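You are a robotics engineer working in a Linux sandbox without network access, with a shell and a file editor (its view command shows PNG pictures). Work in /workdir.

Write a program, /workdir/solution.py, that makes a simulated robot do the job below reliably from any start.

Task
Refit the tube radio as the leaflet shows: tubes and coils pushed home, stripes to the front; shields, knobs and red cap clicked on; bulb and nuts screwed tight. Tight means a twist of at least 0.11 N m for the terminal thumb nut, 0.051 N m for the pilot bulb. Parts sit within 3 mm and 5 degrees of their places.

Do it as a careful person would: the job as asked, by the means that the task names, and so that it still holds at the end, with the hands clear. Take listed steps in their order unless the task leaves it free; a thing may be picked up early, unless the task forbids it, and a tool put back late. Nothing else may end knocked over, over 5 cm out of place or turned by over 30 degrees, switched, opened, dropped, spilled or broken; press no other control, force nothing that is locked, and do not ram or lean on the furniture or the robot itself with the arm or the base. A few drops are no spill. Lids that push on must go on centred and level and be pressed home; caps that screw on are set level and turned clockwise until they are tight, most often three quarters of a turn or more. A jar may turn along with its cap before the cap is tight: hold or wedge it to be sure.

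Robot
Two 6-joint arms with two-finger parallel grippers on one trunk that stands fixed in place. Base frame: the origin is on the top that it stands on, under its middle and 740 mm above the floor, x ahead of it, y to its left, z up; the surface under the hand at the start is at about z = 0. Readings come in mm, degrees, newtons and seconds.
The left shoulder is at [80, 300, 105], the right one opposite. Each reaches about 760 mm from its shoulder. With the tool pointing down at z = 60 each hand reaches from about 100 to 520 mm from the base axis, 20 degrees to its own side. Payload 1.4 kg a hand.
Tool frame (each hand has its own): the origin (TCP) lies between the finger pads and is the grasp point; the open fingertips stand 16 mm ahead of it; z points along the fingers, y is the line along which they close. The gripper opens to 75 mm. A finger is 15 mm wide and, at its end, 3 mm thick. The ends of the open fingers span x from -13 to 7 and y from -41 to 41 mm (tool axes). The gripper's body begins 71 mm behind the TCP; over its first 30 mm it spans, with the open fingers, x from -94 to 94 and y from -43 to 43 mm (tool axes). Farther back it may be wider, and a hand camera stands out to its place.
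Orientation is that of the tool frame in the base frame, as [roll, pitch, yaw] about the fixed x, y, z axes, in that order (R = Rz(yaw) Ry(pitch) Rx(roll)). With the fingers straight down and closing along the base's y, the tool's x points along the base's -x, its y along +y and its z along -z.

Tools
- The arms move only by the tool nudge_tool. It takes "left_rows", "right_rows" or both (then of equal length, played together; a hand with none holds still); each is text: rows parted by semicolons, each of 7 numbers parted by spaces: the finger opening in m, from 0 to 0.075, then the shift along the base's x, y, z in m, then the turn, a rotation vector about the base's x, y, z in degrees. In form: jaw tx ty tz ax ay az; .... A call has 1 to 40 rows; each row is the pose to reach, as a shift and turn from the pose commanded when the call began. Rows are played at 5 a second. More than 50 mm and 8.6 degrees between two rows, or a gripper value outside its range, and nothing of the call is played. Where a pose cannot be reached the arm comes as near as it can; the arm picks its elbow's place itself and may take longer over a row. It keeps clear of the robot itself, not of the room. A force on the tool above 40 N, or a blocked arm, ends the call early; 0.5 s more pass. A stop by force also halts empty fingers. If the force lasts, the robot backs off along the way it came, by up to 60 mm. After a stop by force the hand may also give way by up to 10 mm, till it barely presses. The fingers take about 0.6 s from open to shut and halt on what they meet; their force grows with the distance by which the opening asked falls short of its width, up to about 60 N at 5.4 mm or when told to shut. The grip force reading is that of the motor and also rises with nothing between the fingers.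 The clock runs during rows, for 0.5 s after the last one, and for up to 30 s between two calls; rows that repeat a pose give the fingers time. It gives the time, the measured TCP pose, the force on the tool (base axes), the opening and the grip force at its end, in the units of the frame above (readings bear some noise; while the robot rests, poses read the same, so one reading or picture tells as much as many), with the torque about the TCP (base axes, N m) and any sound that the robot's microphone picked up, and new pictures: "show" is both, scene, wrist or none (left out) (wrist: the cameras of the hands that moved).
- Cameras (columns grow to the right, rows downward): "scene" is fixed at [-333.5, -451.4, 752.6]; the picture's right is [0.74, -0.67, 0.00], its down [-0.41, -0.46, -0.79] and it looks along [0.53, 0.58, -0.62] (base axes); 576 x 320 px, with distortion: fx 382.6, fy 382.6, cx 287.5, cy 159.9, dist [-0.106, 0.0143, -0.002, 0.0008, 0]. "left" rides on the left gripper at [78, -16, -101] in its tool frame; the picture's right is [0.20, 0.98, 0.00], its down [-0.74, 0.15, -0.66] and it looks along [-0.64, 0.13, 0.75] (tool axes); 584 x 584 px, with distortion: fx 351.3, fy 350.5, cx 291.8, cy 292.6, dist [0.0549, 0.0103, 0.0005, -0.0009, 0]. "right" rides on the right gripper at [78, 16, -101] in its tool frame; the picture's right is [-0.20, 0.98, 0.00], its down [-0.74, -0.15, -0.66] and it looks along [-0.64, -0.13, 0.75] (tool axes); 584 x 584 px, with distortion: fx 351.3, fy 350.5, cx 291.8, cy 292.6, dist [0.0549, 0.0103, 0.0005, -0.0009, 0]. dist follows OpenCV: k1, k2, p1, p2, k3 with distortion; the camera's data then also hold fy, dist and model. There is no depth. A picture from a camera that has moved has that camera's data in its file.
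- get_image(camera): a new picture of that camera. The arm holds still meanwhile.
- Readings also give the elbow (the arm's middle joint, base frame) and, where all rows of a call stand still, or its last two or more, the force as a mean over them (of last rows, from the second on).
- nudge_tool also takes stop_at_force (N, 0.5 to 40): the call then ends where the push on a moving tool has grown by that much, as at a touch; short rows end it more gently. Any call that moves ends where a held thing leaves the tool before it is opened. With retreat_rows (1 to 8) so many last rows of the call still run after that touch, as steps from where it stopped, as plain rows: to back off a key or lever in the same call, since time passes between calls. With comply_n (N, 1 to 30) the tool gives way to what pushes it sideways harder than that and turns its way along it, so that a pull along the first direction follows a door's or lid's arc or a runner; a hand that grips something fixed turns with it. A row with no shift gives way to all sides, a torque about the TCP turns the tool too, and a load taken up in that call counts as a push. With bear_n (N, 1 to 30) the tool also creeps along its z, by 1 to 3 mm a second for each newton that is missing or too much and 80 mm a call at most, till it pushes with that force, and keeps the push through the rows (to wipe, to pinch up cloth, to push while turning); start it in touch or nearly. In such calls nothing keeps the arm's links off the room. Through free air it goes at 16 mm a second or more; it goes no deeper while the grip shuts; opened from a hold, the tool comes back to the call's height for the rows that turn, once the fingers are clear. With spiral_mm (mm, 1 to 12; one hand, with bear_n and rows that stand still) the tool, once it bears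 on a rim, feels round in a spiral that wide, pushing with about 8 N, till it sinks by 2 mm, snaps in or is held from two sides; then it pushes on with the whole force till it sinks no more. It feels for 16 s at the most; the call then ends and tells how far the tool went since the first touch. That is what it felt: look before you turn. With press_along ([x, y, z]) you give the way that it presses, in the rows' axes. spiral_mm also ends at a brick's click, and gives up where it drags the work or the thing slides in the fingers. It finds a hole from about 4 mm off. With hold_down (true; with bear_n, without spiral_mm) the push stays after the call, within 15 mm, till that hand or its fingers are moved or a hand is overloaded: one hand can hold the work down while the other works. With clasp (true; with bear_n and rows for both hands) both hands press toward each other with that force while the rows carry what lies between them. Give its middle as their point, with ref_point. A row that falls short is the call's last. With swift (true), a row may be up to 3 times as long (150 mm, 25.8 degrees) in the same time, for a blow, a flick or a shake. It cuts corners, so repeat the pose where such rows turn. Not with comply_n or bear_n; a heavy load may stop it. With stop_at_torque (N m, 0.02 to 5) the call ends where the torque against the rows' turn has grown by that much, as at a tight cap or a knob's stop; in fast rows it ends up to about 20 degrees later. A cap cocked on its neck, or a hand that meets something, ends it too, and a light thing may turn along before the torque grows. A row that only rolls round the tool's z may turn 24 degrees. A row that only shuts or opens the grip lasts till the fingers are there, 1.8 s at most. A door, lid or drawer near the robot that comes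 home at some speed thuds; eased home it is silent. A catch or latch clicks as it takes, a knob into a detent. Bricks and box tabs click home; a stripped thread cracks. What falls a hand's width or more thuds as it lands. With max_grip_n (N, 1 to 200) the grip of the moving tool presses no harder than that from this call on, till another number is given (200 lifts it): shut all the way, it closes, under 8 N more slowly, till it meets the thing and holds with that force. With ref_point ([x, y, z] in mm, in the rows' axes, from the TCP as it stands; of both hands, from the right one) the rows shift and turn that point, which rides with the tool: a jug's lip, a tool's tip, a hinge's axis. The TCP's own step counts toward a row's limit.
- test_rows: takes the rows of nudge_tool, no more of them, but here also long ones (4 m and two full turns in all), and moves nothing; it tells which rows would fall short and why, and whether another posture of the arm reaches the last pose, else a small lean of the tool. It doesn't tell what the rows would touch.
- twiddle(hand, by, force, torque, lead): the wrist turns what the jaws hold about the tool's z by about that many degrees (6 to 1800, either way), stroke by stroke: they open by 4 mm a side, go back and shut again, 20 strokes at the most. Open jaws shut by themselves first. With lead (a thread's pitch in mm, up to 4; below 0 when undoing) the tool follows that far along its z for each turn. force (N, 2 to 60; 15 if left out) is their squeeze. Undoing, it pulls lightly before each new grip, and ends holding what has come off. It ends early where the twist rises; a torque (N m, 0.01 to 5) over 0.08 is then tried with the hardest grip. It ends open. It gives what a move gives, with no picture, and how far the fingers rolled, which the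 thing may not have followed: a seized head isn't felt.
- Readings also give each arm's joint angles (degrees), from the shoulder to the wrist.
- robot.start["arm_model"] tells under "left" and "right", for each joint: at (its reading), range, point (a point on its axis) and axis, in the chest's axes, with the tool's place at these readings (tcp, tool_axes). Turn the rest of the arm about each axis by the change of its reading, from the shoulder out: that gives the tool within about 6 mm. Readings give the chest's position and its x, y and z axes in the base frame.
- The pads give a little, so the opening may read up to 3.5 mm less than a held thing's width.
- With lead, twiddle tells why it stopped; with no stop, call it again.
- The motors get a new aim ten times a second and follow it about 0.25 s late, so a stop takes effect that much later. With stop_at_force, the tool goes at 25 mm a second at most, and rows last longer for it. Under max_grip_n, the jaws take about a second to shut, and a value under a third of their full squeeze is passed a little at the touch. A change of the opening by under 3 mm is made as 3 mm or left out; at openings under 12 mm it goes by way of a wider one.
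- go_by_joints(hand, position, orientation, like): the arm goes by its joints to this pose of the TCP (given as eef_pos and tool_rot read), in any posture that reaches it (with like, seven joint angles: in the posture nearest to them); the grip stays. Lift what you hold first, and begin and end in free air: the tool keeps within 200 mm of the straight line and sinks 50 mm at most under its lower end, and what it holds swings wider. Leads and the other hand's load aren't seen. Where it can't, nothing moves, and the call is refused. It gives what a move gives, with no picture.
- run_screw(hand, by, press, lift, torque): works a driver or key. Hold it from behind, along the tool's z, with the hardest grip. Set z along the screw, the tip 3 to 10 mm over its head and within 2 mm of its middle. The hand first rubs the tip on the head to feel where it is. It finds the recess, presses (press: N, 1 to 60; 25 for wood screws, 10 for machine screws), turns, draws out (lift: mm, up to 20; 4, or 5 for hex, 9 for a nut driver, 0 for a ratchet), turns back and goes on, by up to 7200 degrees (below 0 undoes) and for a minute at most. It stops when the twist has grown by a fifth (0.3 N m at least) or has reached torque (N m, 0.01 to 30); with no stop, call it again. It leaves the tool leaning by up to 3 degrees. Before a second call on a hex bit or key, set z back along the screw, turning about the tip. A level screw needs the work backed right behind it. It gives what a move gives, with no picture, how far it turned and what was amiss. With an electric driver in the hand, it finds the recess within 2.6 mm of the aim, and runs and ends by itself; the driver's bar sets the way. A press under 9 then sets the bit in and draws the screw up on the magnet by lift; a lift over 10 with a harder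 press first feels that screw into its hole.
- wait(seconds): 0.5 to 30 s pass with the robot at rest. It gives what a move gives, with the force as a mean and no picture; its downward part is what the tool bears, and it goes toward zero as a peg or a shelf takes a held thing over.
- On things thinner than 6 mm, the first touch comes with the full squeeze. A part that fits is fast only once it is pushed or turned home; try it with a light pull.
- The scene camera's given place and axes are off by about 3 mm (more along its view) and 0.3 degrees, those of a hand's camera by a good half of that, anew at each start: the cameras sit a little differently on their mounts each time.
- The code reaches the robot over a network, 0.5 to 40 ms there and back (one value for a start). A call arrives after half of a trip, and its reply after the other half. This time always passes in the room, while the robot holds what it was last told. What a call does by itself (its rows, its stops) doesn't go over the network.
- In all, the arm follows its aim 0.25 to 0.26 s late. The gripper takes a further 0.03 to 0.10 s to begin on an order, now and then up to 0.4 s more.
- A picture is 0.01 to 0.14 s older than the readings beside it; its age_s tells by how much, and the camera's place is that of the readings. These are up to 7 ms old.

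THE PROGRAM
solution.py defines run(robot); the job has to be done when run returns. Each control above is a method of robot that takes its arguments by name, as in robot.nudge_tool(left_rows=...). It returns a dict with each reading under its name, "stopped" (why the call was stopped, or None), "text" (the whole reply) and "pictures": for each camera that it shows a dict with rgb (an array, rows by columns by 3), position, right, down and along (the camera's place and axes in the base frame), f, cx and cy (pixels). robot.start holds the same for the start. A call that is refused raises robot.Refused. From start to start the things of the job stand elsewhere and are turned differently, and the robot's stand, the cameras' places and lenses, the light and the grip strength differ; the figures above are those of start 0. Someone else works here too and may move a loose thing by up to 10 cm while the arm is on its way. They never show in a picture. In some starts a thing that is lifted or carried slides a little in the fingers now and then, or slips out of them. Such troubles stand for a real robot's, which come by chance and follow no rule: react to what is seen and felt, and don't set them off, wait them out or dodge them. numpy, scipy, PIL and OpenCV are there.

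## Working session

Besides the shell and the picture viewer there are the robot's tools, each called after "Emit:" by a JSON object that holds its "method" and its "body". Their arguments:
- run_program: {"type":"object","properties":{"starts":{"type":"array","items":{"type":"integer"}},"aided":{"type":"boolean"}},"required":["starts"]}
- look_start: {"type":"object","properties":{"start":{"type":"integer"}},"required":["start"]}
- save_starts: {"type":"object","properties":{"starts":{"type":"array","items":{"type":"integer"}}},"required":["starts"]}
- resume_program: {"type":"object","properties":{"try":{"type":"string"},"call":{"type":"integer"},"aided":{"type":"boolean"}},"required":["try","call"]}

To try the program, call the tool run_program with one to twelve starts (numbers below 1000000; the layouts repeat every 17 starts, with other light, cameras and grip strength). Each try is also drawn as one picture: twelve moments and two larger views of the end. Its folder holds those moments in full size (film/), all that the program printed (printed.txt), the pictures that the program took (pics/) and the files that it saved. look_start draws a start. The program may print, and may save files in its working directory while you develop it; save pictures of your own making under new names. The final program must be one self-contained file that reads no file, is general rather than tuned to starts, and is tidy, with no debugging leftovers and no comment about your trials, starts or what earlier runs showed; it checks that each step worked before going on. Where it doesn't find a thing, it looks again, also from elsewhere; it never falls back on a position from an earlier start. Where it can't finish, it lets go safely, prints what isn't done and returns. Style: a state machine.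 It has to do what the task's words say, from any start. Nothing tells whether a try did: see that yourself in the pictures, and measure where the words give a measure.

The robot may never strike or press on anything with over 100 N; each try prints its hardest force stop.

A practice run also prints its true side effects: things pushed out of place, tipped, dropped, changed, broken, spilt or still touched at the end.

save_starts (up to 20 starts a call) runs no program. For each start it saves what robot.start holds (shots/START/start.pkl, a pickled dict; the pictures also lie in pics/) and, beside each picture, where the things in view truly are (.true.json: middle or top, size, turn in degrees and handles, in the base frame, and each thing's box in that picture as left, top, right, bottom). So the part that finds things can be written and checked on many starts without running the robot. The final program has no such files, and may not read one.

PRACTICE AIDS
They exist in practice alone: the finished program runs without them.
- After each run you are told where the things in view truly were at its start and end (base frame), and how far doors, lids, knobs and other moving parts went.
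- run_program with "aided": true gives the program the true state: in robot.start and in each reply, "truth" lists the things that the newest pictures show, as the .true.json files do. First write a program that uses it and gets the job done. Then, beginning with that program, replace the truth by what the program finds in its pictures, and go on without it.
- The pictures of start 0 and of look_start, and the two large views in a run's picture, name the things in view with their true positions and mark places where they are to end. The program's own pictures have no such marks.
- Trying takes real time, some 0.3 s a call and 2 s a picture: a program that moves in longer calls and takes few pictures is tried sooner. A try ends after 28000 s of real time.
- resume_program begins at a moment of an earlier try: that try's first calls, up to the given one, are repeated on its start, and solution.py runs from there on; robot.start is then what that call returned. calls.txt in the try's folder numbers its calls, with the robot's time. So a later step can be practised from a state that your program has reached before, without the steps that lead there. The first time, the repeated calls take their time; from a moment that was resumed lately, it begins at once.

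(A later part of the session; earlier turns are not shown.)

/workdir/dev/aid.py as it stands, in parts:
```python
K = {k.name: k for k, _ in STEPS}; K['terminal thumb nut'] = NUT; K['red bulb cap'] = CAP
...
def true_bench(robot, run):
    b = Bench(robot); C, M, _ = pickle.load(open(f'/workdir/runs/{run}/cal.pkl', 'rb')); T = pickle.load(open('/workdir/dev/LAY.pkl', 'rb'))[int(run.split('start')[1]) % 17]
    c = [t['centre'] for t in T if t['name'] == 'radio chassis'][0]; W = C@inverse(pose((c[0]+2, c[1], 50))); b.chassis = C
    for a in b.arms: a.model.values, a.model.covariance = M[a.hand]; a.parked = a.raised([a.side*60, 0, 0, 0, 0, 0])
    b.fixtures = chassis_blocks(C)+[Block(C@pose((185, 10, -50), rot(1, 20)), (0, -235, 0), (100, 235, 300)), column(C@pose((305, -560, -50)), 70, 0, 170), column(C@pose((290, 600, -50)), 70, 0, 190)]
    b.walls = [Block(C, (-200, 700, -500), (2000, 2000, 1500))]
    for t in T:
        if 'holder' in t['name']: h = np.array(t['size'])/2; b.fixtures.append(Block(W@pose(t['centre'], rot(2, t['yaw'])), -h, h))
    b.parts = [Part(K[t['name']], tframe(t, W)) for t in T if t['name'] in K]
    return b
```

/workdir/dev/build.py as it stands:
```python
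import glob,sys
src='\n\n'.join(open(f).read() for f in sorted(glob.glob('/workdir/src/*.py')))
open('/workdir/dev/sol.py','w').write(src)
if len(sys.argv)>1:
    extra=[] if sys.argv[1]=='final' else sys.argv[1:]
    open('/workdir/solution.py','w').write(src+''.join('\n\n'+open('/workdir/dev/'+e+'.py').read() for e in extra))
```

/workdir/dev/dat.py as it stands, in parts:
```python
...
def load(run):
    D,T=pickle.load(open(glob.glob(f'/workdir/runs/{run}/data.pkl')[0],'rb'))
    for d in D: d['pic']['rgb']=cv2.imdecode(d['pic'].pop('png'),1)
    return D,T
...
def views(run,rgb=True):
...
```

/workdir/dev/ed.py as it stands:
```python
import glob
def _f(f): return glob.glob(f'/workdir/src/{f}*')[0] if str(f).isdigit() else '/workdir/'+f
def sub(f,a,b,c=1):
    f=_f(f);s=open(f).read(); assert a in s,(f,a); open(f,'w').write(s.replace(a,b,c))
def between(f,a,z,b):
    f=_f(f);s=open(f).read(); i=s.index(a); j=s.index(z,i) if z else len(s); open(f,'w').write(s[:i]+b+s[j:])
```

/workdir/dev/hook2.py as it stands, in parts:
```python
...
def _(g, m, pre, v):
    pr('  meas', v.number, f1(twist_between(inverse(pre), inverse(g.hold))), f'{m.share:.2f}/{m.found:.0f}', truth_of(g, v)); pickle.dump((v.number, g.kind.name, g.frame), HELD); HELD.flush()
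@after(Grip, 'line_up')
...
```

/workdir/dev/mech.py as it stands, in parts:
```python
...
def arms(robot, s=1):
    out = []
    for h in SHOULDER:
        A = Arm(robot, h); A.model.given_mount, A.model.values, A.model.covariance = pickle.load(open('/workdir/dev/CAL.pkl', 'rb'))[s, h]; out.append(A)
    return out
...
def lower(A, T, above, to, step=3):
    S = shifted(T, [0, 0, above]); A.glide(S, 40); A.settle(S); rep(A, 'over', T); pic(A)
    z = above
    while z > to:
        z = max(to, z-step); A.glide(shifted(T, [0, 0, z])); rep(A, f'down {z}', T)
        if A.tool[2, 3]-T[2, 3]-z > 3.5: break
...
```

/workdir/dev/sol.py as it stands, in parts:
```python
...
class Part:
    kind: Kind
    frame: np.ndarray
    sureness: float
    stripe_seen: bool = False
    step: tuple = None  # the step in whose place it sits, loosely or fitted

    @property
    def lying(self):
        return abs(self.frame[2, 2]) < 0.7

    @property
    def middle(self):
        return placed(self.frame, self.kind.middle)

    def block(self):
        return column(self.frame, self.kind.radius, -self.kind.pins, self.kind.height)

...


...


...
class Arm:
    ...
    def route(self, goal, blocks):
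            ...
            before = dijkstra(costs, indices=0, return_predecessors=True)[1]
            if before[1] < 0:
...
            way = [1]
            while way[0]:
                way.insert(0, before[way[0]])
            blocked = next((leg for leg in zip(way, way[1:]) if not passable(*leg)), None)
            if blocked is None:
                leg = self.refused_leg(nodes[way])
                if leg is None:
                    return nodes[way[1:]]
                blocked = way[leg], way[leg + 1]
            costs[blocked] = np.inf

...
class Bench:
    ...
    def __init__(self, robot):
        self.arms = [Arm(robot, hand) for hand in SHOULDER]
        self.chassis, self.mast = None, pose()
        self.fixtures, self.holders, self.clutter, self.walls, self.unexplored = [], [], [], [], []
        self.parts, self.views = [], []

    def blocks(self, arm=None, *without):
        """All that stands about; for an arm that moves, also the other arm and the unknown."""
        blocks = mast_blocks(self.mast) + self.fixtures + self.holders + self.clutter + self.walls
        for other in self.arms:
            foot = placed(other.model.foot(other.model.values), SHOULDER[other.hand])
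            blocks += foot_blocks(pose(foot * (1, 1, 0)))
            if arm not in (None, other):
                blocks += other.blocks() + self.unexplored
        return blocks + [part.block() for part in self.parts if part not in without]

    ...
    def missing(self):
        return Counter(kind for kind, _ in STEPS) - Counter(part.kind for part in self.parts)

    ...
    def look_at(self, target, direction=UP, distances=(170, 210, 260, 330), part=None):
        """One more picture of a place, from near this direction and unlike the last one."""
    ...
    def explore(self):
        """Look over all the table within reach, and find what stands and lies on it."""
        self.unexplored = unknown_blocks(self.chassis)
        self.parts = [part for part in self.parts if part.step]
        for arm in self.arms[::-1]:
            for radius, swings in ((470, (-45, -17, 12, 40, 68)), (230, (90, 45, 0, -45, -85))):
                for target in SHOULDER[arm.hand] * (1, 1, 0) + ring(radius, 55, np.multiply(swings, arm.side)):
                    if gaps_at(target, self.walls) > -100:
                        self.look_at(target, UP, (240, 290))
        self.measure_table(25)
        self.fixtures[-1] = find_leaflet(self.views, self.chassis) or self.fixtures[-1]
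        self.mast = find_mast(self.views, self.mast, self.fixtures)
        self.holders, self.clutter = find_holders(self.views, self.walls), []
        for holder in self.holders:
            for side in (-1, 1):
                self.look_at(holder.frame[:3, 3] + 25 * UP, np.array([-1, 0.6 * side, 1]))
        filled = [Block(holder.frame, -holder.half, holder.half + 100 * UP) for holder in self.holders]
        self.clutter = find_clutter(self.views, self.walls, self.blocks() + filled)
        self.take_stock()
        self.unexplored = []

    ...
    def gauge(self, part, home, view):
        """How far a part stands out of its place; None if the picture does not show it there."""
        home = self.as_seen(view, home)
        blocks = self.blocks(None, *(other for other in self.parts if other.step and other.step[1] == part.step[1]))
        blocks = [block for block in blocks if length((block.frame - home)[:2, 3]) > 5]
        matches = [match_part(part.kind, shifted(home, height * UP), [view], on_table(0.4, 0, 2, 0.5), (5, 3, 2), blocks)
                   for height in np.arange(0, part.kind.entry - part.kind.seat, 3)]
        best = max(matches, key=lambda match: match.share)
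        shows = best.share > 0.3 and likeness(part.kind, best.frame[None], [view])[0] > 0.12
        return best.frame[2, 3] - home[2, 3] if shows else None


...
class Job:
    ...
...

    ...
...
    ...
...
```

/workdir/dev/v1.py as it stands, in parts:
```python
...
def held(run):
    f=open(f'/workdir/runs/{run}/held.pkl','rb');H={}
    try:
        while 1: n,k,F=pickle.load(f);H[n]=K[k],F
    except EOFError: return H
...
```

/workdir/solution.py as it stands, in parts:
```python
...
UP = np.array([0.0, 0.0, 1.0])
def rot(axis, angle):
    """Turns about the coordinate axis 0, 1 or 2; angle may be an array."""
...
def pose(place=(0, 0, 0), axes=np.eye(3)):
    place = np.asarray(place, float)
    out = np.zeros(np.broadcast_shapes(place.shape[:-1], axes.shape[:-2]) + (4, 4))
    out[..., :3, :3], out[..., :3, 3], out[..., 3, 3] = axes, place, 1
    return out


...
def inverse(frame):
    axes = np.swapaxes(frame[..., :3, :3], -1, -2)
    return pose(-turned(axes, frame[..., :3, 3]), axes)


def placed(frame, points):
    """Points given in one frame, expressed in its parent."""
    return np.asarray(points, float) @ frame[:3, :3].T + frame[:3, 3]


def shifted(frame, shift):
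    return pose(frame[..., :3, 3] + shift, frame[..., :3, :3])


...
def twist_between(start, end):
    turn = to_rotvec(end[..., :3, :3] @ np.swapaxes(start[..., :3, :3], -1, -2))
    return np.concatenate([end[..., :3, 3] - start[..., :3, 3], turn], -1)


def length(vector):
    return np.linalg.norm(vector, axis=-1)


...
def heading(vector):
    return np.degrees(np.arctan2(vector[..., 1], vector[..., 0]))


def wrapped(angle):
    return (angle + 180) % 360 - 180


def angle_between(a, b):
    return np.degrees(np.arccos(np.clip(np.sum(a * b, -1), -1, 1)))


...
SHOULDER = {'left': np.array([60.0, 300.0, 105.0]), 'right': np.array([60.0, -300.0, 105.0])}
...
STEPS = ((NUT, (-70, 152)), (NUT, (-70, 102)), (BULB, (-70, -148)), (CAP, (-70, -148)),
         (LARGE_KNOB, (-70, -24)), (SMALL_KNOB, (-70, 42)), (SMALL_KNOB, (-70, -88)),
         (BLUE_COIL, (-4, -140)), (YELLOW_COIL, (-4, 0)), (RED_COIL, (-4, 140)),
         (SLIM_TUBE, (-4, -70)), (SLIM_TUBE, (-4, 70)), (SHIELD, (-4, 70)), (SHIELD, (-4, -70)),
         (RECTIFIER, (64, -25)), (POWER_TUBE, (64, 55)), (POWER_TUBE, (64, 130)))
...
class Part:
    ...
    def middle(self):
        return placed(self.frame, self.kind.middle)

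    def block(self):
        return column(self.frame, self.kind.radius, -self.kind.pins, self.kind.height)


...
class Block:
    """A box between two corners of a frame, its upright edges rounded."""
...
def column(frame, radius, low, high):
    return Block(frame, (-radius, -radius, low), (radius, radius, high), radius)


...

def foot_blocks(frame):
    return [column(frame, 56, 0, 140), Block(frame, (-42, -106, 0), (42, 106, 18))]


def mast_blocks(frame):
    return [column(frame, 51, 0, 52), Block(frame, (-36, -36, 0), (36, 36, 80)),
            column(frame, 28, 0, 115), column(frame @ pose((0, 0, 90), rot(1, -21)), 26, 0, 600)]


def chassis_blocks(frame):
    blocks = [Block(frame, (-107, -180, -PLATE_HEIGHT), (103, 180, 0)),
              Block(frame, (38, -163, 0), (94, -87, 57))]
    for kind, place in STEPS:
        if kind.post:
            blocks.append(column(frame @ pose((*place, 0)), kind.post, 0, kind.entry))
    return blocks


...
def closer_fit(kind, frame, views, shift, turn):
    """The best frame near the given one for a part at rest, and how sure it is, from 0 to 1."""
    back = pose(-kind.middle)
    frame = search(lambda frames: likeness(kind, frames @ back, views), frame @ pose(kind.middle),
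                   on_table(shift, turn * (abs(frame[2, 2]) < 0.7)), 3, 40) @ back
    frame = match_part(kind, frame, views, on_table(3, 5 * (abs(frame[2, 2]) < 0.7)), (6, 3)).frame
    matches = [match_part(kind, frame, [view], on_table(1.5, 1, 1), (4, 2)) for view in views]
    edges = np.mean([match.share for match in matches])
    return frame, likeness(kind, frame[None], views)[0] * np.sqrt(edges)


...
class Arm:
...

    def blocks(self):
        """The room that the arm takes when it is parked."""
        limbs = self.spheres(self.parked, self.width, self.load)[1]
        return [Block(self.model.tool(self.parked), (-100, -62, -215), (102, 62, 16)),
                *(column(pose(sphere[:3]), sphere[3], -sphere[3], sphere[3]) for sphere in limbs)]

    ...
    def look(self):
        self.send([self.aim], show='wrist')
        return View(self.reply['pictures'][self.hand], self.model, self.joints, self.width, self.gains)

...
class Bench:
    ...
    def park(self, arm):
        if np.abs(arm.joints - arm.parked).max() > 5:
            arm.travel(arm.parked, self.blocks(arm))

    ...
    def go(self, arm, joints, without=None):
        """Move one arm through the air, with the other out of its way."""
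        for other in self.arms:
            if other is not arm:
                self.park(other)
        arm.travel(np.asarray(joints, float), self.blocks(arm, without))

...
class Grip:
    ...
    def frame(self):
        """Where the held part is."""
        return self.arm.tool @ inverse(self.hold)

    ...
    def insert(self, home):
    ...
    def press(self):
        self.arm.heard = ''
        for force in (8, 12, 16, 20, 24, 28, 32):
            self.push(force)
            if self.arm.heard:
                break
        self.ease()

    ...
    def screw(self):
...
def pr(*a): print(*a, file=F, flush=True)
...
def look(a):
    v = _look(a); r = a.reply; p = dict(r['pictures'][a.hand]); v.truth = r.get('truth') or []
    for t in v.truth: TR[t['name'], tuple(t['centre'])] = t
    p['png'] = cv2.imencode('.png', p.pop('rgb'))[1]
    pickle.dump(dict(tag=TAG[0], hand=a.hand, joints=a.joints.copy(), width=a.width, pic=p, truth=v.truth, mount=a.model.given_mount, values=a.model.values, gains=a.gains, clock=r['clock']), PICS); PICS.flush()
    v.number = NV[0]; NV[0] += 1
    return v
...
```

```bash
        kind, arm = self.kind, self.arm
        gap = kind.entry - kind.seat
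        self.sight(home)
        if kind.stripe and not self.part.stripe_seen:
            raise Trouble(f'the stripe of the {kind.name} does not show')
        if kind.clear > kind.entry:
            self.line_up(kind.clear - kind.seat + 5, 1)
        arm.heard = ''
        for reach in (0, 1, 2, 0, 2, 3, 4, 5):
            arm.glide(self.over(gap + 12))
            self.sight(home)
            self.line_up(gap + 3)
            arm.glide(self.over(gap - 4), 20)
            if reach:
                self.feel(gap - 4, reach)
            for force in (5, 8, 11, 14):
                self.push(force)
                if self.clicked or self.height < gap - 3.5 - 0.25 * force:
                    return
            self.ease()
        raise Trouble(f'the {kind.name} does not go into its place')

    def press(self):
        """Push harder and harder till the part clicks; whether it did."""
        for force in range(8, 37, 4):
            self.push(force)
            if self.clicked:
                break
        self.ease()
        return self.clicked

    def turning_range(self):
        """The least and the greatest turn of the hand about the part from where it is."""
        turns = np.arange(-240, 241, 8)
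        joints = self.arm.model.joints(self.target @ pose(axes=rot(2, turns)) @ self.hold)
        free = joint_room(joints) > 3
        blocks = self.bench.blocks(self.arm, self.part)
        free[free] = self.arm.room(joints[free], blocks, self.kind.opening)[0] > 3
        blocked = np.r_[turns[~free], -248, 248]
        return blocked[blocked < 0].max() + 8, blocked[blocked > 0].min() - 8

    def screw(self):
        """Turn the part clockwise, stroke by stroke; whether it got tight."""
        kind, arm, level, stops = self.kind, self.arm, self.height, 0
        height, depth = kind.grips[0]
        self.hold = pose((height + depth) * UP, rot(2, heading(-self.hold[:3, 0])) @ FINGERS_DOWN)
        least, most = self.turning_range()

        def turn():
            middle = (least + most) / 2
            return middle + wrapped(heading((self.frame @ inverse(self.target))[:3, 0]) - middle)

        def tools(turns):
            return shifted(self.target, level * UP) @ pose(axes=rot(2, turns)) @ self.hold

        def stroke_to(end, step, force):
            turns = np.linspace(turn(), end, int(abs(end - turn()) / step) + 2)[1:]
            return [arm.aim_for(tool, -force * UP) for tool in tools(turns)]

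        for _ in range(6 + 4000 // max(most - least, 60)):
            arm.set_jaw(kind.opening)
            arm.play(stroke_to(most, 18, 0), swift=True)
            arm.settle(tools(most), within=0.9, tries=3)
            seen = match_part(kind, shifted(self.target, level * UP), [arm.look()], on_table(0.3, 0, 2), (8, 4, 2))
            level = np.clip(seen.frame[2, 3] - self.target[2, 3], -0.5, kind.entry - kind.seat)
            arm.set_jaw(0, max_grip_n=round(4000 * kind.twist / kind.radius))
            if not self.holding:
                raise Trouble(f'the {kind.name} is no longer between the fingers')
            reason = arm.send(stroke_to(least, 4 if stops else 7, 3), stop_at_torque=1.5 * kind.twist)
            stops = stops + 1 if 'torque' in reason and most - turn() < 35 else 0
            if stops == 2:
                return True
        return False
E
cat > ../src/90_job.py <<'E'
# ------------------------------------------------------------------------- the state machine

State = Enum('State', 'SURVEY CHOOSE SEARCH INSPECT PLAN PICK SET_DOWN INSERT FASTEN CHECK '
                      'RECOVER FINISH DONE')


class Job:
    """Each state is a method that gives the next state; a Trouble leads to RECOVER."""
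    MOST_TROUBLES, MOST_MOVES = 10, 24  # for one step

    def __init__(self, robot):
        self.robot, self.bench = robot, Bench(robot)
        self.done, self.troubles, self.moves = [], Counter(), Counter()
        self.shunned, self.lost_at = [], []
        self.step = self.part = self.grip = self.goal = None
        self.to_socket = self.fastened = self.fast = False

    @property
    def kind(self):
        return self.step[0]

    @property
    def home(self):
        return self.bench.chassis @ pose((*self.step[1], self.kind.seat))

    def run(self):
        state = State.SURVEY
        while state is not State.DONE:
            try:
                state = getattr(self, state.name.lower())()
            except (Trouble, self.robot.Refused) as trouble:
                print(f'{state.name}: {trouble}.')
                self.troubles[self.step] += 1
                state = State.RECOVER if self.troubles[self.step] <= self.MOST_TROUBLES else State.FINISH

    def survey(self):
        bench = self.bench
        if bench.chassis is None:
            bench.find_radio()
        for arm in bench.arms:
            bench.calibrate(arm)
        bench.measure_table(25)
        bench.explore()
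        bench.seek(list(bench.missing()), [bench.chassis[:3, 3]], 16)
        return State.CHOOSE

    def choose(self):
        """The next step of the leaflet; where the order is free, awkward parts come last."""
        def candidates(step):
            wanted = sum(other[0] is step[0] for other in STEPS if other not in self.done)
            return [part for part in self.bench.parts if part.step is step] or self.bench.loose(step[0])[:wanted]

        groups = [[step for step in group if step not in self.done] for group in LEAFLET]
        if not any(groups):
            return State.FINISH
        self.step = min(next(filter(None, groups)),
                        key=lambda step: (self.troubles[step] // 2, any(part.lying for part in candidates(step))))
        parts = candidates(self.step)
        if not parts:
            return State.SEARCH
        self.part = parts[self.troubles[self.step] // 2 % len(parts)]
        return State.PLAN if self.part.step else State.INSPECT

    def lose(self, place):
        """Strike the part off the list and look round its last place."""
        print(f'The {self.kind.name} is not where it was.')
        self.bench.parts = [part for part in self.bench.parts if part is not self.part]
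        self.lost_at.append(place * (1, 1, 0))
        self.bench.views = []
        for side in (-1, 1):
            self.bench.look_at(self.lost_at[-1] + 20 * UP, np.array([0, 0.3 * side, 1]), (280, 330))
        self.bench.take_stock(place, 170)
        return State.SEARCH

    def search(self):
        bench, places = self.bench, self.lost_at or [self.bench.chassis[:3, 3]]
        if not bench.seek([self.kind], places, 12):
            bench.views = []
            bench.explore()
            if not bench.seek([self.kind], places, 20):
                self.troubles[self.step] += 4
                raise Trouble(f'the {self.kind.name} is not to be found')
        return State.CHOOSE

    def inspect(self):
        self.moves[self.step] += 1
        if self.moves[self.step] > self.MOST_MOVES:
            return State.FINISH
        part = self.bench.inspect(self.part)
        if part is None:
            return self.lose(self.part.middle)
        self.part = part
        if self.kind.stripe:
            self.bench.seek_stripe(part)
        return State.PLAN

    def plan(self):
        self.moves[self.step] += 1
        if self.moves[self.step] > self.MOST_MOVES:
            return State.FINISH
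        planner = Planner(self.bench, self.part, self.home, self.shunned)
        cost, arm, hold, self.goal, self.to_socket = planner.next_move()
        if not np.isfinite(cost):
            raise Trouble(f'no hand gets at the {self.kind.name}')
        self.grip = Grip(self.bench, self.part, arm, hold)
        return State.PICK

    def pick(self):
        if not self.grip.approach():
            return State.PLAN
        self.grip.take()
        if self.part.step:
            self.grip.target = shifted(self.grip.target, (self.home - self.grip.target)[2, 3] * UP)
            return State.FASTEN
        self.grip.lift()
        return State.INSERT if self.to_socket else State.SET_DOWN

    def set_down(self):
        self.grip.carry(self.goal)
        self.grip.set_down()
        self.grip.release()
        self.grip = None
        return State.INSPECT

    def insert(self):
        grip, self.fastened, self.fast = self.grip, False, False
        planned = grip.planned
        grip.carry(self.goal, self.kind.rise)
        grip.insert(self.goal)
        self.part.step = self.step
        if self.kind.pins or grip.clicked or fastening_costs(self.kind, planned) <= REGRIP:
            return State.FASTEN
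        grip.ease()
        grip.release()
        return State.CHECK

    def fasten(self):
        if self.kind.twist:
            self.grip.ease()
        self.fast |= self.grip.screw() if self.kind.twist else self.grip.press()
        self.fastened = True
        self.grip.release()
        return State.CHECK

    def check(self):
        """A part is done when it clicked or got tight and no pictures show it standing out, or
        when, after the hardest push, they show it all the way down."""
        bench, heights = self.bench, []
        bench.views, self.grip = [self.grip.arm.look()], None
        for side in (0, -1, 1):
            view = bench.look_at(self.part.middle, np.array([-1, side, 1.2]), part=self.part) if side else bench.views[0]
            heights += [height for height in [view and bench.gauge(self.part, self.home, view)] if height is not None]
            if heights and (self.fast and min(heights) < 2.5 or not self.fastened):
                break
        pressed_home = self.fastened and not self.kind.twist and heights and np.median(heights) < 1
        if pressed_home or self.fast and (len(heights) < 2 or min(heights) < 2.5):
            self.part.frame = self.home
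            self.done.append(self.step)
            self.shunned, self.lost_at = [], []
            return State.CHOOSE
        if not heights:
            return self.lose(self.part.middle)
        self.part.frame = shifted(self.home, np.median(heights) * UP)
        return State.PLAN

    def let_go(self):
        """Put a carried part back, open the hand and take it clear."""
        grip = self.grip
        if grip.holding and len(grip.arm.load) and not self.part.step:
            grip.rise(self.kind.rise * self.to_socket)
            grip.carry(grip.origin)
            grip.set_down()
        grip.release()

    def recover(self):
        grip = self.grip
        if grip is None:
            return State.CHOOSE if self.step else State.SURVEY
        dropped, place = len(grip.arm.load) and not grip.holding, grip.frame[:3, 3]
        if not dropped:
            self.shunned.append(grip.over(0))
        self.let_go()
        if self.part.step:
            return State.CHECK
        self.grip = None
        return self.lose(place) if dropped else State.CHOOSE

    def finish(self):
        failures = Trouble, self.robot.Refused
        if self.grip:
            with suppress(*failures):
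                self.let_go()
            with suppress(*failures):
                self.grip.abandon()
        for arm in self.bench.arms:
            with suppress(*failures):
                self.bench.park(arm)
        left = [step[0].name for step in STEPS if step not in self.done]
        print('Not done: ' + ', '.join(left) + '.' if left else 'The radio is refitted.')
        return State.DONE


def run(robot):
    Job(robot).run()
E
cat > /tmp/e.py <<'E'
import sys; sys.path.insert(0,'/workdir/dev')
from ed import *
sub('00',"from dataclasses import dataclass, field","from contextlib import suppress\nfrom dataclasses import dataclass")
sub(30,"        self.opening = 2 * self.radius + 12\n","        self.opening, self.rise = 2 * self.radius + 12, max(0, self.clear - 35)\n")
sub(30,"        return column(self.frame, self.kind.radius, -self.kind.pins, self.kind.height)\n",'''        return column(self.frame, self.kind.radius, -self.kind.pins, self.kind.height)

    def overlaps(self, other):
        return clearance(moved_spheres(self.frame, self.kind.spheres() * (1, 1, 1, 0.5)), [other.block()]) < 0
''')
sub(70,"max(0, kind.clear - 35)","kind.rise")
between(70,"def access_costs","def fastening_costs",'''def access_costs(arm, tools, top, opening, blocks, slack=0.0):
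    """The cost of coming straight down to each tool pose; slack eases what counts as too tight."""
    spheres = hand_spheres(arm.hand, round(opening))
    height = (tools[..., 2, :3] @ spheres[:, :3].T - spheres[:, 3]).min(-1) + tools[..., 2, 3]
    slant = np.abs(tools[..., 2, 1])
    costs = np.where((height + slack > 0.5) & (slant < 0.45 + slack), shortfall(height, 3, 2) + 25 * slant ** 2, np.inf)
    for stage in (hovering(tools, top), tools):
        open_ = np.isfinite(costs)
        joints = arm.model.joints(stage[open_])
        margin, room = joint_room(joints), np.full(len(joints), -np.inf)
        reached = margin > max(2 - slack, 0)
        room[reached] = arm.room(joints[reached], blocks, opening)[0]
        costs[open_] += np.where(room + slack > 1.5, shortfall(margin, 12, 7) + shortfall(room, 11, 4), np.inf)
    return costs


''')
sub(60,'''    """A step did not work out."""
''','''    """A step did not work out."""


class NoWay(Trouble):
    """An arm has no free way to its goal, and has not moved."""
''')
sub(60,"raise Trouble('there is no free way for the arm')","raise NoWay('there is no free way for the arm')")
sub(60,"        ends = np.array([self.joints, goal])\n","""        if joint_room(goal) < -1:
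            raise NoWay('the pose is out of reach')
        ends = np.array([self.joints, goal])
""")
sub(44,'''def match_part(kind, frame, views, spread, reaches=(8, 5, 3, 2), blocks=()):
    """Fit a part by its edges; the spread's turns are about its middle."""''','''def match_part(kind, frame, views, spread, reaches, blocks=(), start=np.zeros(6)):
    """Fit a part by its edges; the turns of the spread and the first twist are about its middle."""''')
sub(44,"frame @ pose(kind.middle), spread, reaches)","frame @ pose(kind.middle), spread, reaches, start=start)")
sub(40,"noise=1.0, start=None):","noise=1.0, start=np.zeros(6)):")
between(40,"    state = np.zeros(spread.shape[1])\n","    for reach in reaches","    state = np.linalg.lstsq(spread, start, rcond=None)[0]\n")
sub(42,"start, reaches = None, (5, 3, 2)","start, reaches = np.zeros(6), (5, 3, 2)")
sub(42,"""        start = search(lambda frames: plate_score([view], frames @ plate), view.camera, spread, 5, 1500)
        reaches = (20, 12, 8) + reaches""","""        rough = search(lambda frames: plate_score([view], frames @ plate), view.camera, spread, 5, 1500)
        start, reaches = twist_between(view.camera, rough), (20, 12, 8) + reaches""")
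sub(44,"def guesses(",'''def find_mast(views, frame, blocks):
    views = best_views(views, placed(frame, (40, 0, 30)), 30, blocks)
    return closer_fit(MAST_FOOT, frame, views, blocks, 8) if views else frame


def guesses(''')
open('/workdir/src/35_room.py','a').write('''

def unknown_blocks(chassis):
    """The room to keep out of before the things on the table are known."""
    return [Block(pose(), (-200, -1100, 0), (900, 1100, 100)), Block(pose(), (480, -1100, 0), (900, 1100, 180)),
            Block(chassis, (-600, 190, 0), (600, 1400, 75)), Block(chassis, (-600, -1400, 0), (600, -190, 75))]
''')
sub(80,"        self.anchor = self.hold = hold  # as it was taken or last slipped, and as last measured","        self.planned = self.anchor = self.hold = hold  # anchor: as it was taken, or last slipped")
sub(80,"    # Fitting.\n",'''    def abandon(self):
        """Lower what is still in the hand till it rests on something, and let go."""
        if self.holding:
            lowest = self.kind.extent(self.frame)[0]
            self.arm.send(line(self.arm.aim, shifted(self.arm.aim, -lowest * UP), 40), stop_at_force=12)
            self.target = self.frame
            self.release()

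    # Fitting.
''')
E
python /tmp/e.py && python build.py && python -c "import sol"; cat > q3.py <<'E'
from t6 import *
for run in RUNS:
    C,T,W=world(run);M=pickle.load(open(f'/workdir/runs/{run}/cal.pkl','rb'))[1];print(run,W[:2,3],M['left'][0][:2],M['right'][0][:2],heading(C[:3,0]))
E
python q3.py
```

```text
014_start18 [ 11. -10.] [ 27.2 -11. ] [22.2 -8.8] 0.0
014_start19 [-15. -24.] [ -9.1 -29.8] [-16.4 -22.7] 0.0
014_start22 [-3. -4.] [ 1.7 -4.7] [ 1.9 -3.3] 0.0
014_start25 [ 9. 12.] [12.1 16.1] [13. 10.] 0.0
015_start40 [ 9. 28.] [15.4 27.8] [26.3 28.6] 0.0
015_start44 [-3.  2.] [4.6 3. ] [8.2 7.1] 0.0
015_start46 [ 9. 10.] [21.  10.2] [-2.1  8.5] 0.0
015_start47 [-3. -4.] [ 1.6 -4.2] [18.1 -7.3] 0.0
015_start48 [ -1. -22.] [ 12.8 -23.1] [ 16.1 -18.4] 0.0
015_start49 [-15. -14.] [-24.9 -16.4] [-15.8 -12.9] 0.0
015_start50 [-27.   8.] [-40.3  11.3] [-47.7   5.3] 0.0
```

```bash
cd /workdir/dev && cat > /tmp/e.py <<'E'
import sys; sys.path.insert(0,'/workdir/dev')
from ed import *
between(65,"        blocks = mast_blocks(self.mast)","        return blocks + [part","""        blocks = stand_blocks(self.stand) + self.fixtures + self.holders + self.clutter + self.walls
        if arm:
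            blocks += self.other(arm).blocks() + self.unexplored
""")
sub(65,"    def blocks(self","    def other(self, arm):\n        return self.arms[arm is self.arms[0]]\n\n    def blocks(self")
sub(65,"""        for other in self.arms:
            if other is not arm:
                self.park(other)
""","        self.park(self.other(arm))\n")
sub(65,"self.chassis, self.mast = None","self.chassis, self.stand = None")
sub(65,"        self.mast = find_mast(self.views, self.mast, self.fixtures)\n","""        shift = np.mean([arm.model.values[:3] for arm in self.arms], 0) * (0.6, 1, 0)
        self.stand = find_mast(self.views, pose(shift), self.fixtures)
""")
between(35,"def foot_blocks","def chassis_blocks",'''def stand_blocks(frame):
    """The mast of the fixed camera and the feet of the arms."""
    blocks = [column(frame, 51, 0, 52), Block(frame, (-36, -36, 0), (36, 36, 80)),
              column(frame, 28, 0, 115), column(frame @ pose((0, 0, 90), rot(1, -21)), 26, 0, 600)]
    for foot in frame @ pose([shoulder * (1, 1, 0) for shoulder in SHOULDER.values()]):
        blocks += [column(foot, 56, 0, 140), Block(foot, (-42, -106, 0), (42, 106, 18))]
    return blocks


''')
sub(30,"    step: tuple = None  # the step in whose place it sits, loosely or fitted\n","""    step: tuple = None   # the step in whose place it sits, loosely or fitted
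    fastenings: int = 0  # how often it was pressed or screwed there
    fast: bool = False   # whether it clicked or got tight
""")
sub(90,"        self.to_socket = self.fastened = self.fast = False\n","        self.to_socket = False\n")
sub(90,"""        grip, self.fastened, self.fast = self.grip, False, False
        planned = grip.planned
""","        grip = self.grip\n")
sub(90,"self.kind, planned)","self.kind, grip.planned)")
sub(90,"""        self.fast |= self.grip.screw() if self.kind.twist else self.grip.press()
        self.fastened = True
""","""        self.part.fast |= self.grip.screw() if self.kind.twist else self.grip.press()
        self.part.fastenings += 1
""")
between(90,"    def check(self)","    def let_go",'''    def check(self):
        """A part is done when it is fast and the pictures do not show it standing out, or when,
        after the hardest push, they show it all the way down."""
        bench, part, heights = self.bench, self.part, []
        bench.views, self.grip = [self.grip.arm.look()], None
        for side in (0, -1, 1):
            view = bench.look_at(part.middle, np.array([-1, side, 1.2]), part=part) if side else bench.views[0]
            heights += [height for height in [view and bench.gauge(part, self.home, view)] if height is not None]
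            if heights and (part.fast and min(heights) < 2.5 or not part.fastenings):
                break
        pressed_home = part.fastenings and not self.kind.twist and heights and np.median(heights) < 1
        if pressed_home or part.fast and (len(heights) < 2 or min(heights) < 2.5):
            part.frame = self.home
            self.done.append(self.step)
            self.shunned, self.lost_at = [], []
            return State.CHOOSE
        if not heights:
            return self.lose(part.middle)
        part.frame = shifted(self.home, np.median(heights) * UP)
        return State.PLAN

''')
between(65,"        blocks = self.blocks(None, *(other for other in self.parts if other.step","        matches = [match_part","        blocks = [block for block in self.blocks() if length((block.frame - home)[:2, 3]) > 8]\n")
E
python /tmp/e.py; cat > hook3.py <<'E'
WW = [np.eye(4)]; JOB = [None]; T0 = time.time()
def f1(x): return re.sub(r' +', ' ', np.array2string(np.asarray(x, float), precision=1, suppress_small=True, separator=' ')).replace('[ ', '[').replace(' ]', ']')
def after(cls, name):
    def deco(g):
        f = getattr(cls, name)
        def w(s, *a, **k):
            pre = (s.hold.copy(), s.target.copy(), s.anchor.copy()) if hasattr(s, 'hold') else None; r = f(s, *a, **k); g(s, r, pre, *a, **k); return r
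        setattr(cls, name, w)
    return deco
def clock(): return round(max(a.reply['clock'] for a in JOB[0].bench.arms))
LASTV = [None]
@after(Arm, 'look')
def _(a, v, pre): LASTV[0] = v
def truth_of(kind, frame):
    t = [t for t in LASTV[0].truth if K.get(t['name']) is kind]
    if not t: return ''
    m = placed(frame, kind.middle); t = min(t, key=lambda t: length(placed(WW[0], t['centre'])-m))
    return f"T{f1(placed(WW[0], t['centre'])-m)} y{t['yaw']:.0f}/{wrapped(heading(frame[:3,0])-90):.0f} t{t['tilt']}/{angle_between(frame[:3,2],UP):.0f}"
HELD = open('held.pkl', 'wb')
def keep(k, F): pickle.dump((LASTV[0].number, k.name, F), HELD); HELD.flush()
@after(Grip, 'measure')
def _(g, m, pre, v):
    pr('  meas', v.number, f1(twist_between(inverse(pre[0]), inverse(g.hold))), f'{m.share:.2f}/{m.found:.0f}', truth_of(g.kind, g.frame), 'SLIP'*bool(length((inverse(pre[2])-inverse(g.anchor))[:3, 3]) > .01)); keep(g.kind, g.frame)
@after(Grip, 'refit')
def _(g, s, pre, *a): pr('  refit', LASTV[0].number, f1(twist_between(pre[1], g.target)), f'{s:.2f}', g.part.stripe_seen, truth_of(g.kind, g.target)); keep(g.kind, g.target)
@after(Grip, 'line_up')
def _(g, r, pre, *a): pr('  line', f1(r), 'trim', f1(g.arm.trim), clock())
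@after(Grip, 'sight')
def _(g, r, pre, home): pr('  plate', f1(twist_between(home, g.target)))
@after(Grip, 'push')
def _(g, r, pre, f): pr('   push', f, f1(twist_between(g.target, g.frame)[:5]), f1(g.arm.force), g.arm.heard)
@after(Grip, 'feel')
def _(g, r, pre, h, reach): pr('  feel', reach, f1(twist_between(g.target, g.frame)[:3]))
@after(Grip, 'close')
def _(g, r, pre, *a): pr('  close', f1(twist_between(inverse(pre[0]), inverse(g.hold))), g.arm.width, 'trim', f1(g.arm.trim))
@after(Arm, 'send')
def _(a, r, pre, aims, **k):
    if 'stop_at_torque' in k: g = JOB[0].grip; pr('   stroke', LASTV[0].number, len(aims), f'h {g.height:.1f} w {a.width}', a.torque.tolist(), r[:18], truth_of(g.kind, g.target))
    elif r: pr('  STOP', a.hand, r[:200], f1(a.joints), f1(a.force))
    if a.reply.get('heard'): pr('  heard', a.reply['heard'])
@after(Arm, 'refused_leg')
def _(a, r, pre, w):
    if r is not None: pr('  refused', a.hand, f1(w[r]), f1(w[r+1]))
@after(Bench, 'gauge')
def _(b, r, pre, p, home, v): pr('  gauge', v.number, r and round(r, 1), truth_of(p.kind, home)); keep(p.kind, shifted(home, (r or 0)*UP))
@after(Bench, 'look_at')
def _(b, v, pre, t, *a, **k): pr('   look', f1(t), v and (v.number, v.model.hand, f1(v.eye-t)))
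@after(Bench, 'inspect')
def _(b, p, pre, old):
    pr('  insp', LASTV[0].number, f'{old.sureness:.2f}', p and (round(float(p.sureness), 2), f1(p.middle-old.middle), truth_of(p.kind, p.frame))); keep(old.kind, (p or old).frame)
@after(Bench, 'seek_stripe')
def _(b, r, pre, p): pr('  stripe', LASTV[0].number, p.stripe_seen, truth_of(p.kind, p.frame))
@after(Bench, 'find_radio')
def _(b, r, pre):
    T = pickle.load(open('/workdir/dev/LAY.pkl', 'rb'))[int(os.getcwd().split('start')[1]) % 17]
    c = [t['centre'] for t in T if t['name'] == 'radio chassis'][0]; WW[0] = b.chassis@inverse(pose((c[0]+2, c[1], 50))); WW.append(T)
OLD = [[]]
@after(Bench, 'take_stock')
def _(b, r, pre, *a):
    def err(p): return min([length(placed(WW[0], t['centre'])-p.middle) for t in WW[1] if K.get(t['name']) is p.kind])
    def name(p): return ''.join(w[:3] for w in p.kind.name.split())+f'{p.sureness*100:.0f}'+(f'!{f1(p.middle.round())}' if err(p) > 9 else '')+'^'*bool(p.frame[2, 2] < -.7)
    pr('  stock', *['+'+name(p) for p in b.parts if p not in OLD[0]], *['-'+name(p) for p in OLD[0] if p not in b.parts], 'missing', [k.name for k in b.missing()]); OLD[0] = list(b.parts)
class Pk(pickle.Pickler):
    def persistent_id(s, o):
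        if isinstance(o, tuple) and len(o) == 2 and isinstance(o[0], Kind): return f'STEPS[{STEPS.index(o)}]'
        if isinstance(o, Kind): return f'K[{o.name!r}]'
        if o is JOB[0].robot: return 'ROBOT'
        if isinstance(o, View): return 'None'
        if isinstance(o, type) and globals().get(o.__name__) is o: return o.__name__
NS = [0]
def wrap_state(name):
    f = getattr(Job, name)
    def w(j):
        JOB[0] = j; TAG[0] = name; t = time.process_time()
        if name in ('choose', 'plan'):
            NS[0] += 1; os.makedirs('st', exist_ok=True)
            for a in j.bench.arms: a.reply = {k: v for k, v in a.reply.items() if k != 'pictures'}
            with open(f'st/{NS[0]}.pkl', 'wb') as o: Pk(o).dump((j, WW))
        pr(f' {name.upper()}', f's{NS[0]}'*(name in ('choose', 'plan')), max(a.reply['clock'] for a in j.bench.arms), f'real {time.time()-T0:.0f} cpu {t:.0f}')
        try: r = f(j)
        except Exception as e: pr('TROUBLE', name, j.step and j.kind.name, repr(e)[:200]); raise
        if name == 'plan' and j.grip: h = j.grip.hold; pr('MOVE', j.kind.name, clock(), f'cost {COST[0]:.1f}', j.grip.arm.hand, 'pitch', round(np.degrees(np.arctan2(-h[2, 0], -h[2, 2]))), f1(j.part.middle), '->', f1(j.goal[:3, 3]), j.to_socket, f'cpu {time.process_time()-t:.1f}')
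        if name == 'check' and r is State.CHOOSE: pr('DONE', len(j.done), j.kind.name, clock(), j.part.fast, truth_of(j.kind, j.home))
        if name == 'survey': b = j.bench; pickle.dump((b.chassis, {a.hand: (a.model.values, a.model.covariance) for a in b.arms}, []), open('cal.pkl', 'wb')); pr('stand', f1((b.stand-WW[0])[:2, 3]), 'clutter', [(f1(c.frame[:2, 3]), f1(c.half[:2])) for c in b.clutter], 'leaflet', f1(b.fixtures[-1].half), 'holders', [f1(h.half[:2]) for h in b.holders])
        return r
    setattr(Job, name, w)
for s_ in State:
    if s_.name != 'DONE': wrap_state(s_.name.lower())
COST = [0]
@after(Planner, 'next_move')
def _(p, r, pre): COST[0] = r[0]
def load_job(path, robot):
    class U(pickle.Unpickler):
        def persistent_load(s, i): return robot if i == 'ROBOT' else eval(i)
    j, w = U(open(path, 'rb')).load(); WW[:] = w; j.bench.views = []; JOB[0] = j
    return j
E
head -1 aid.py > kk.py; python build.py hook kk hook3 && cd /tmp && mkdir -p f && cd f && python -c "
import runpy;runpy.run_path('/workdir/solution.py')"
```

```text
(no output)
```

Emit:
{"method": "run_program", "body": {"starts": [22], "aided": true}}

```text
start 22: the program ran to its end; ended at 4319 s after 19507 calls; force stops 0; side effects: none; picture: runs/021_start22/film.png
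truly, at the start (base frame, mm): terminal thumb nut middle [469.0, 424.0, 7.0], turned -109.0 degrees; terminal thumb nut middle [460.0, 318.0, 7.0], turned 124.0 degrees; red bulb cap middle [155.0, -35.0, 14.0], turned -33.0 degrees; small knob middle [420.0, -255.0, 10.0], turned -84.0 degrees; large knob middle [114.0, -108.0, 10.0], turned 9.0 degrees; small knob middle [254.0, -236.0, 10.0], turned -92.0 degrees; red coil middle [436.0, -40.0, 41.0], turned -75.0 degrees; yellow coil middle [451.0, -98.0, 41.0], turned -75.0 degrees; slim tube middle [299.0, 601.0, 50.0], turned -58.0 degrees; slim tube middle [336.0, 541.0, 50.0], turned -58.0 degrees; tube shield middle [485.0, 185.0, 20.0], turned -85.0 degrees; tube shield middle [284.0, -130.0, 20.0], turned 83.0 degrees; power tube middle [341.0, 667.0, 62.0], turned -58.0 degrees; power tube middle [414.0, 548.0, 62.0], turned -58.0 degrees; rectifier tube middle [377.0, 608.0, 63.0], turned -58.0 degrees; radio chassis middle [325.0, 260.0, 53.0], turned -90.0 degrees
truly, at the end (base frame, mm): red bulb cap middle [257.0, 112.0, 70.0], turned -110.0 degrees; small knob middle [257.0, 302.0, 63.0], turned -54.0 degrees; large knob middle [205.0, -160.0, 10.0], turned -19.0 degrees; small knob middle [257.0, 172.0, 63.0], turned 30.0 degrees; red coil middle [436.0, -40.0, 41.0], turned -75.0 degrees; yellow coil middle [451.0, -98.0, 41.0], turned -75.0 degrees; slim tube middle [299.0, 601.0, 50.0], turned -58.0 degrees; slim tube middle [336.0, 541.0, 50.0], turned -58.0 degrees; tube shield middle [272.0, -128.0, 20.0], turned 173.0 degrees; power tube middle [341.0, 667.0, 62.0], turned -58.0 degrees; power tube middle [414.0, 548.0, 62.0], turned -58.0 degrees; rectifier tube middle [377.0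, 608.0, 63.0], turned -58.0 degrees; tube holder middle [348.0, 589.0, 10.0], turned -58.0 degrees; radio chassis middle [325.0, 260.0, 53.0], turned -90.0 degrees; speaker middle [630.0, -300.0, 80.0], turned -102.0 degrees; coil holder middle [442.0, -64.0, 10.0], turned -75.0 degrees
Looking from elsewhere, as there is no free way for the arm.
Looking from elsewhere, as there is no free way for the arm.
Looking from elsewhere, as there is no free way for the arm.
INSERT: the large knob does not go into its place.
INSERT: the large knob does not go into its place.
FASTEN: stopped in row 11 (right hand): the arm was blocked; the commanded pose is now the measured one.
PICK: the fingers do not get round the small knob.
PICK: the fingers do not get round the small knob.
The large knob is not where it was.
INSERT: the large knob does not go into its place.
Looking from elsewhere, as there is no free way for the arm.
Looking from elsewhere, as there is no free way for the arm.
INSERT: the large knob does not go into its place.
Looking from elsewhere, as there is no free way for the arm.
Looking from elsewhere, as there is no free way for the arm.
Looking from elsewhere, as there is no free way for the arm.
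PICK: the fingers do not get round the small knob.
PICK: the fingers do not get round the small knob.
INSERT: there is no free way for the arm.
Looking from elsewhere, as there is no free way for the arm.
Looking from elsewhere, as there is no free way for the arm.
INSERT: the large knob does not go into its place.
Looking from elsewhere, as there is no free way for the arm.
Looking from elsewhere, as there is no free way for the arm.
Looking from elsewhere, as there is no free way for the arm.
PICK: the fingers do not get round the small knob.
PICK: the fingers do not get round the small knob.
PICK: there is no free way for the arm.
INSERT: the large knob does not go into its place.
INSERT: the small knob does not go into its place.
INSERT: the large knob does not go into its place.
INSERT: the large knob does not go into its place.
INSERT: the large knob does not go into its place.
Not done: large knob, blue coil, yellow coil, red coil, slim tube, slim tube, tube shield, tube shield, rectifier tube, power tube, power tube.
```

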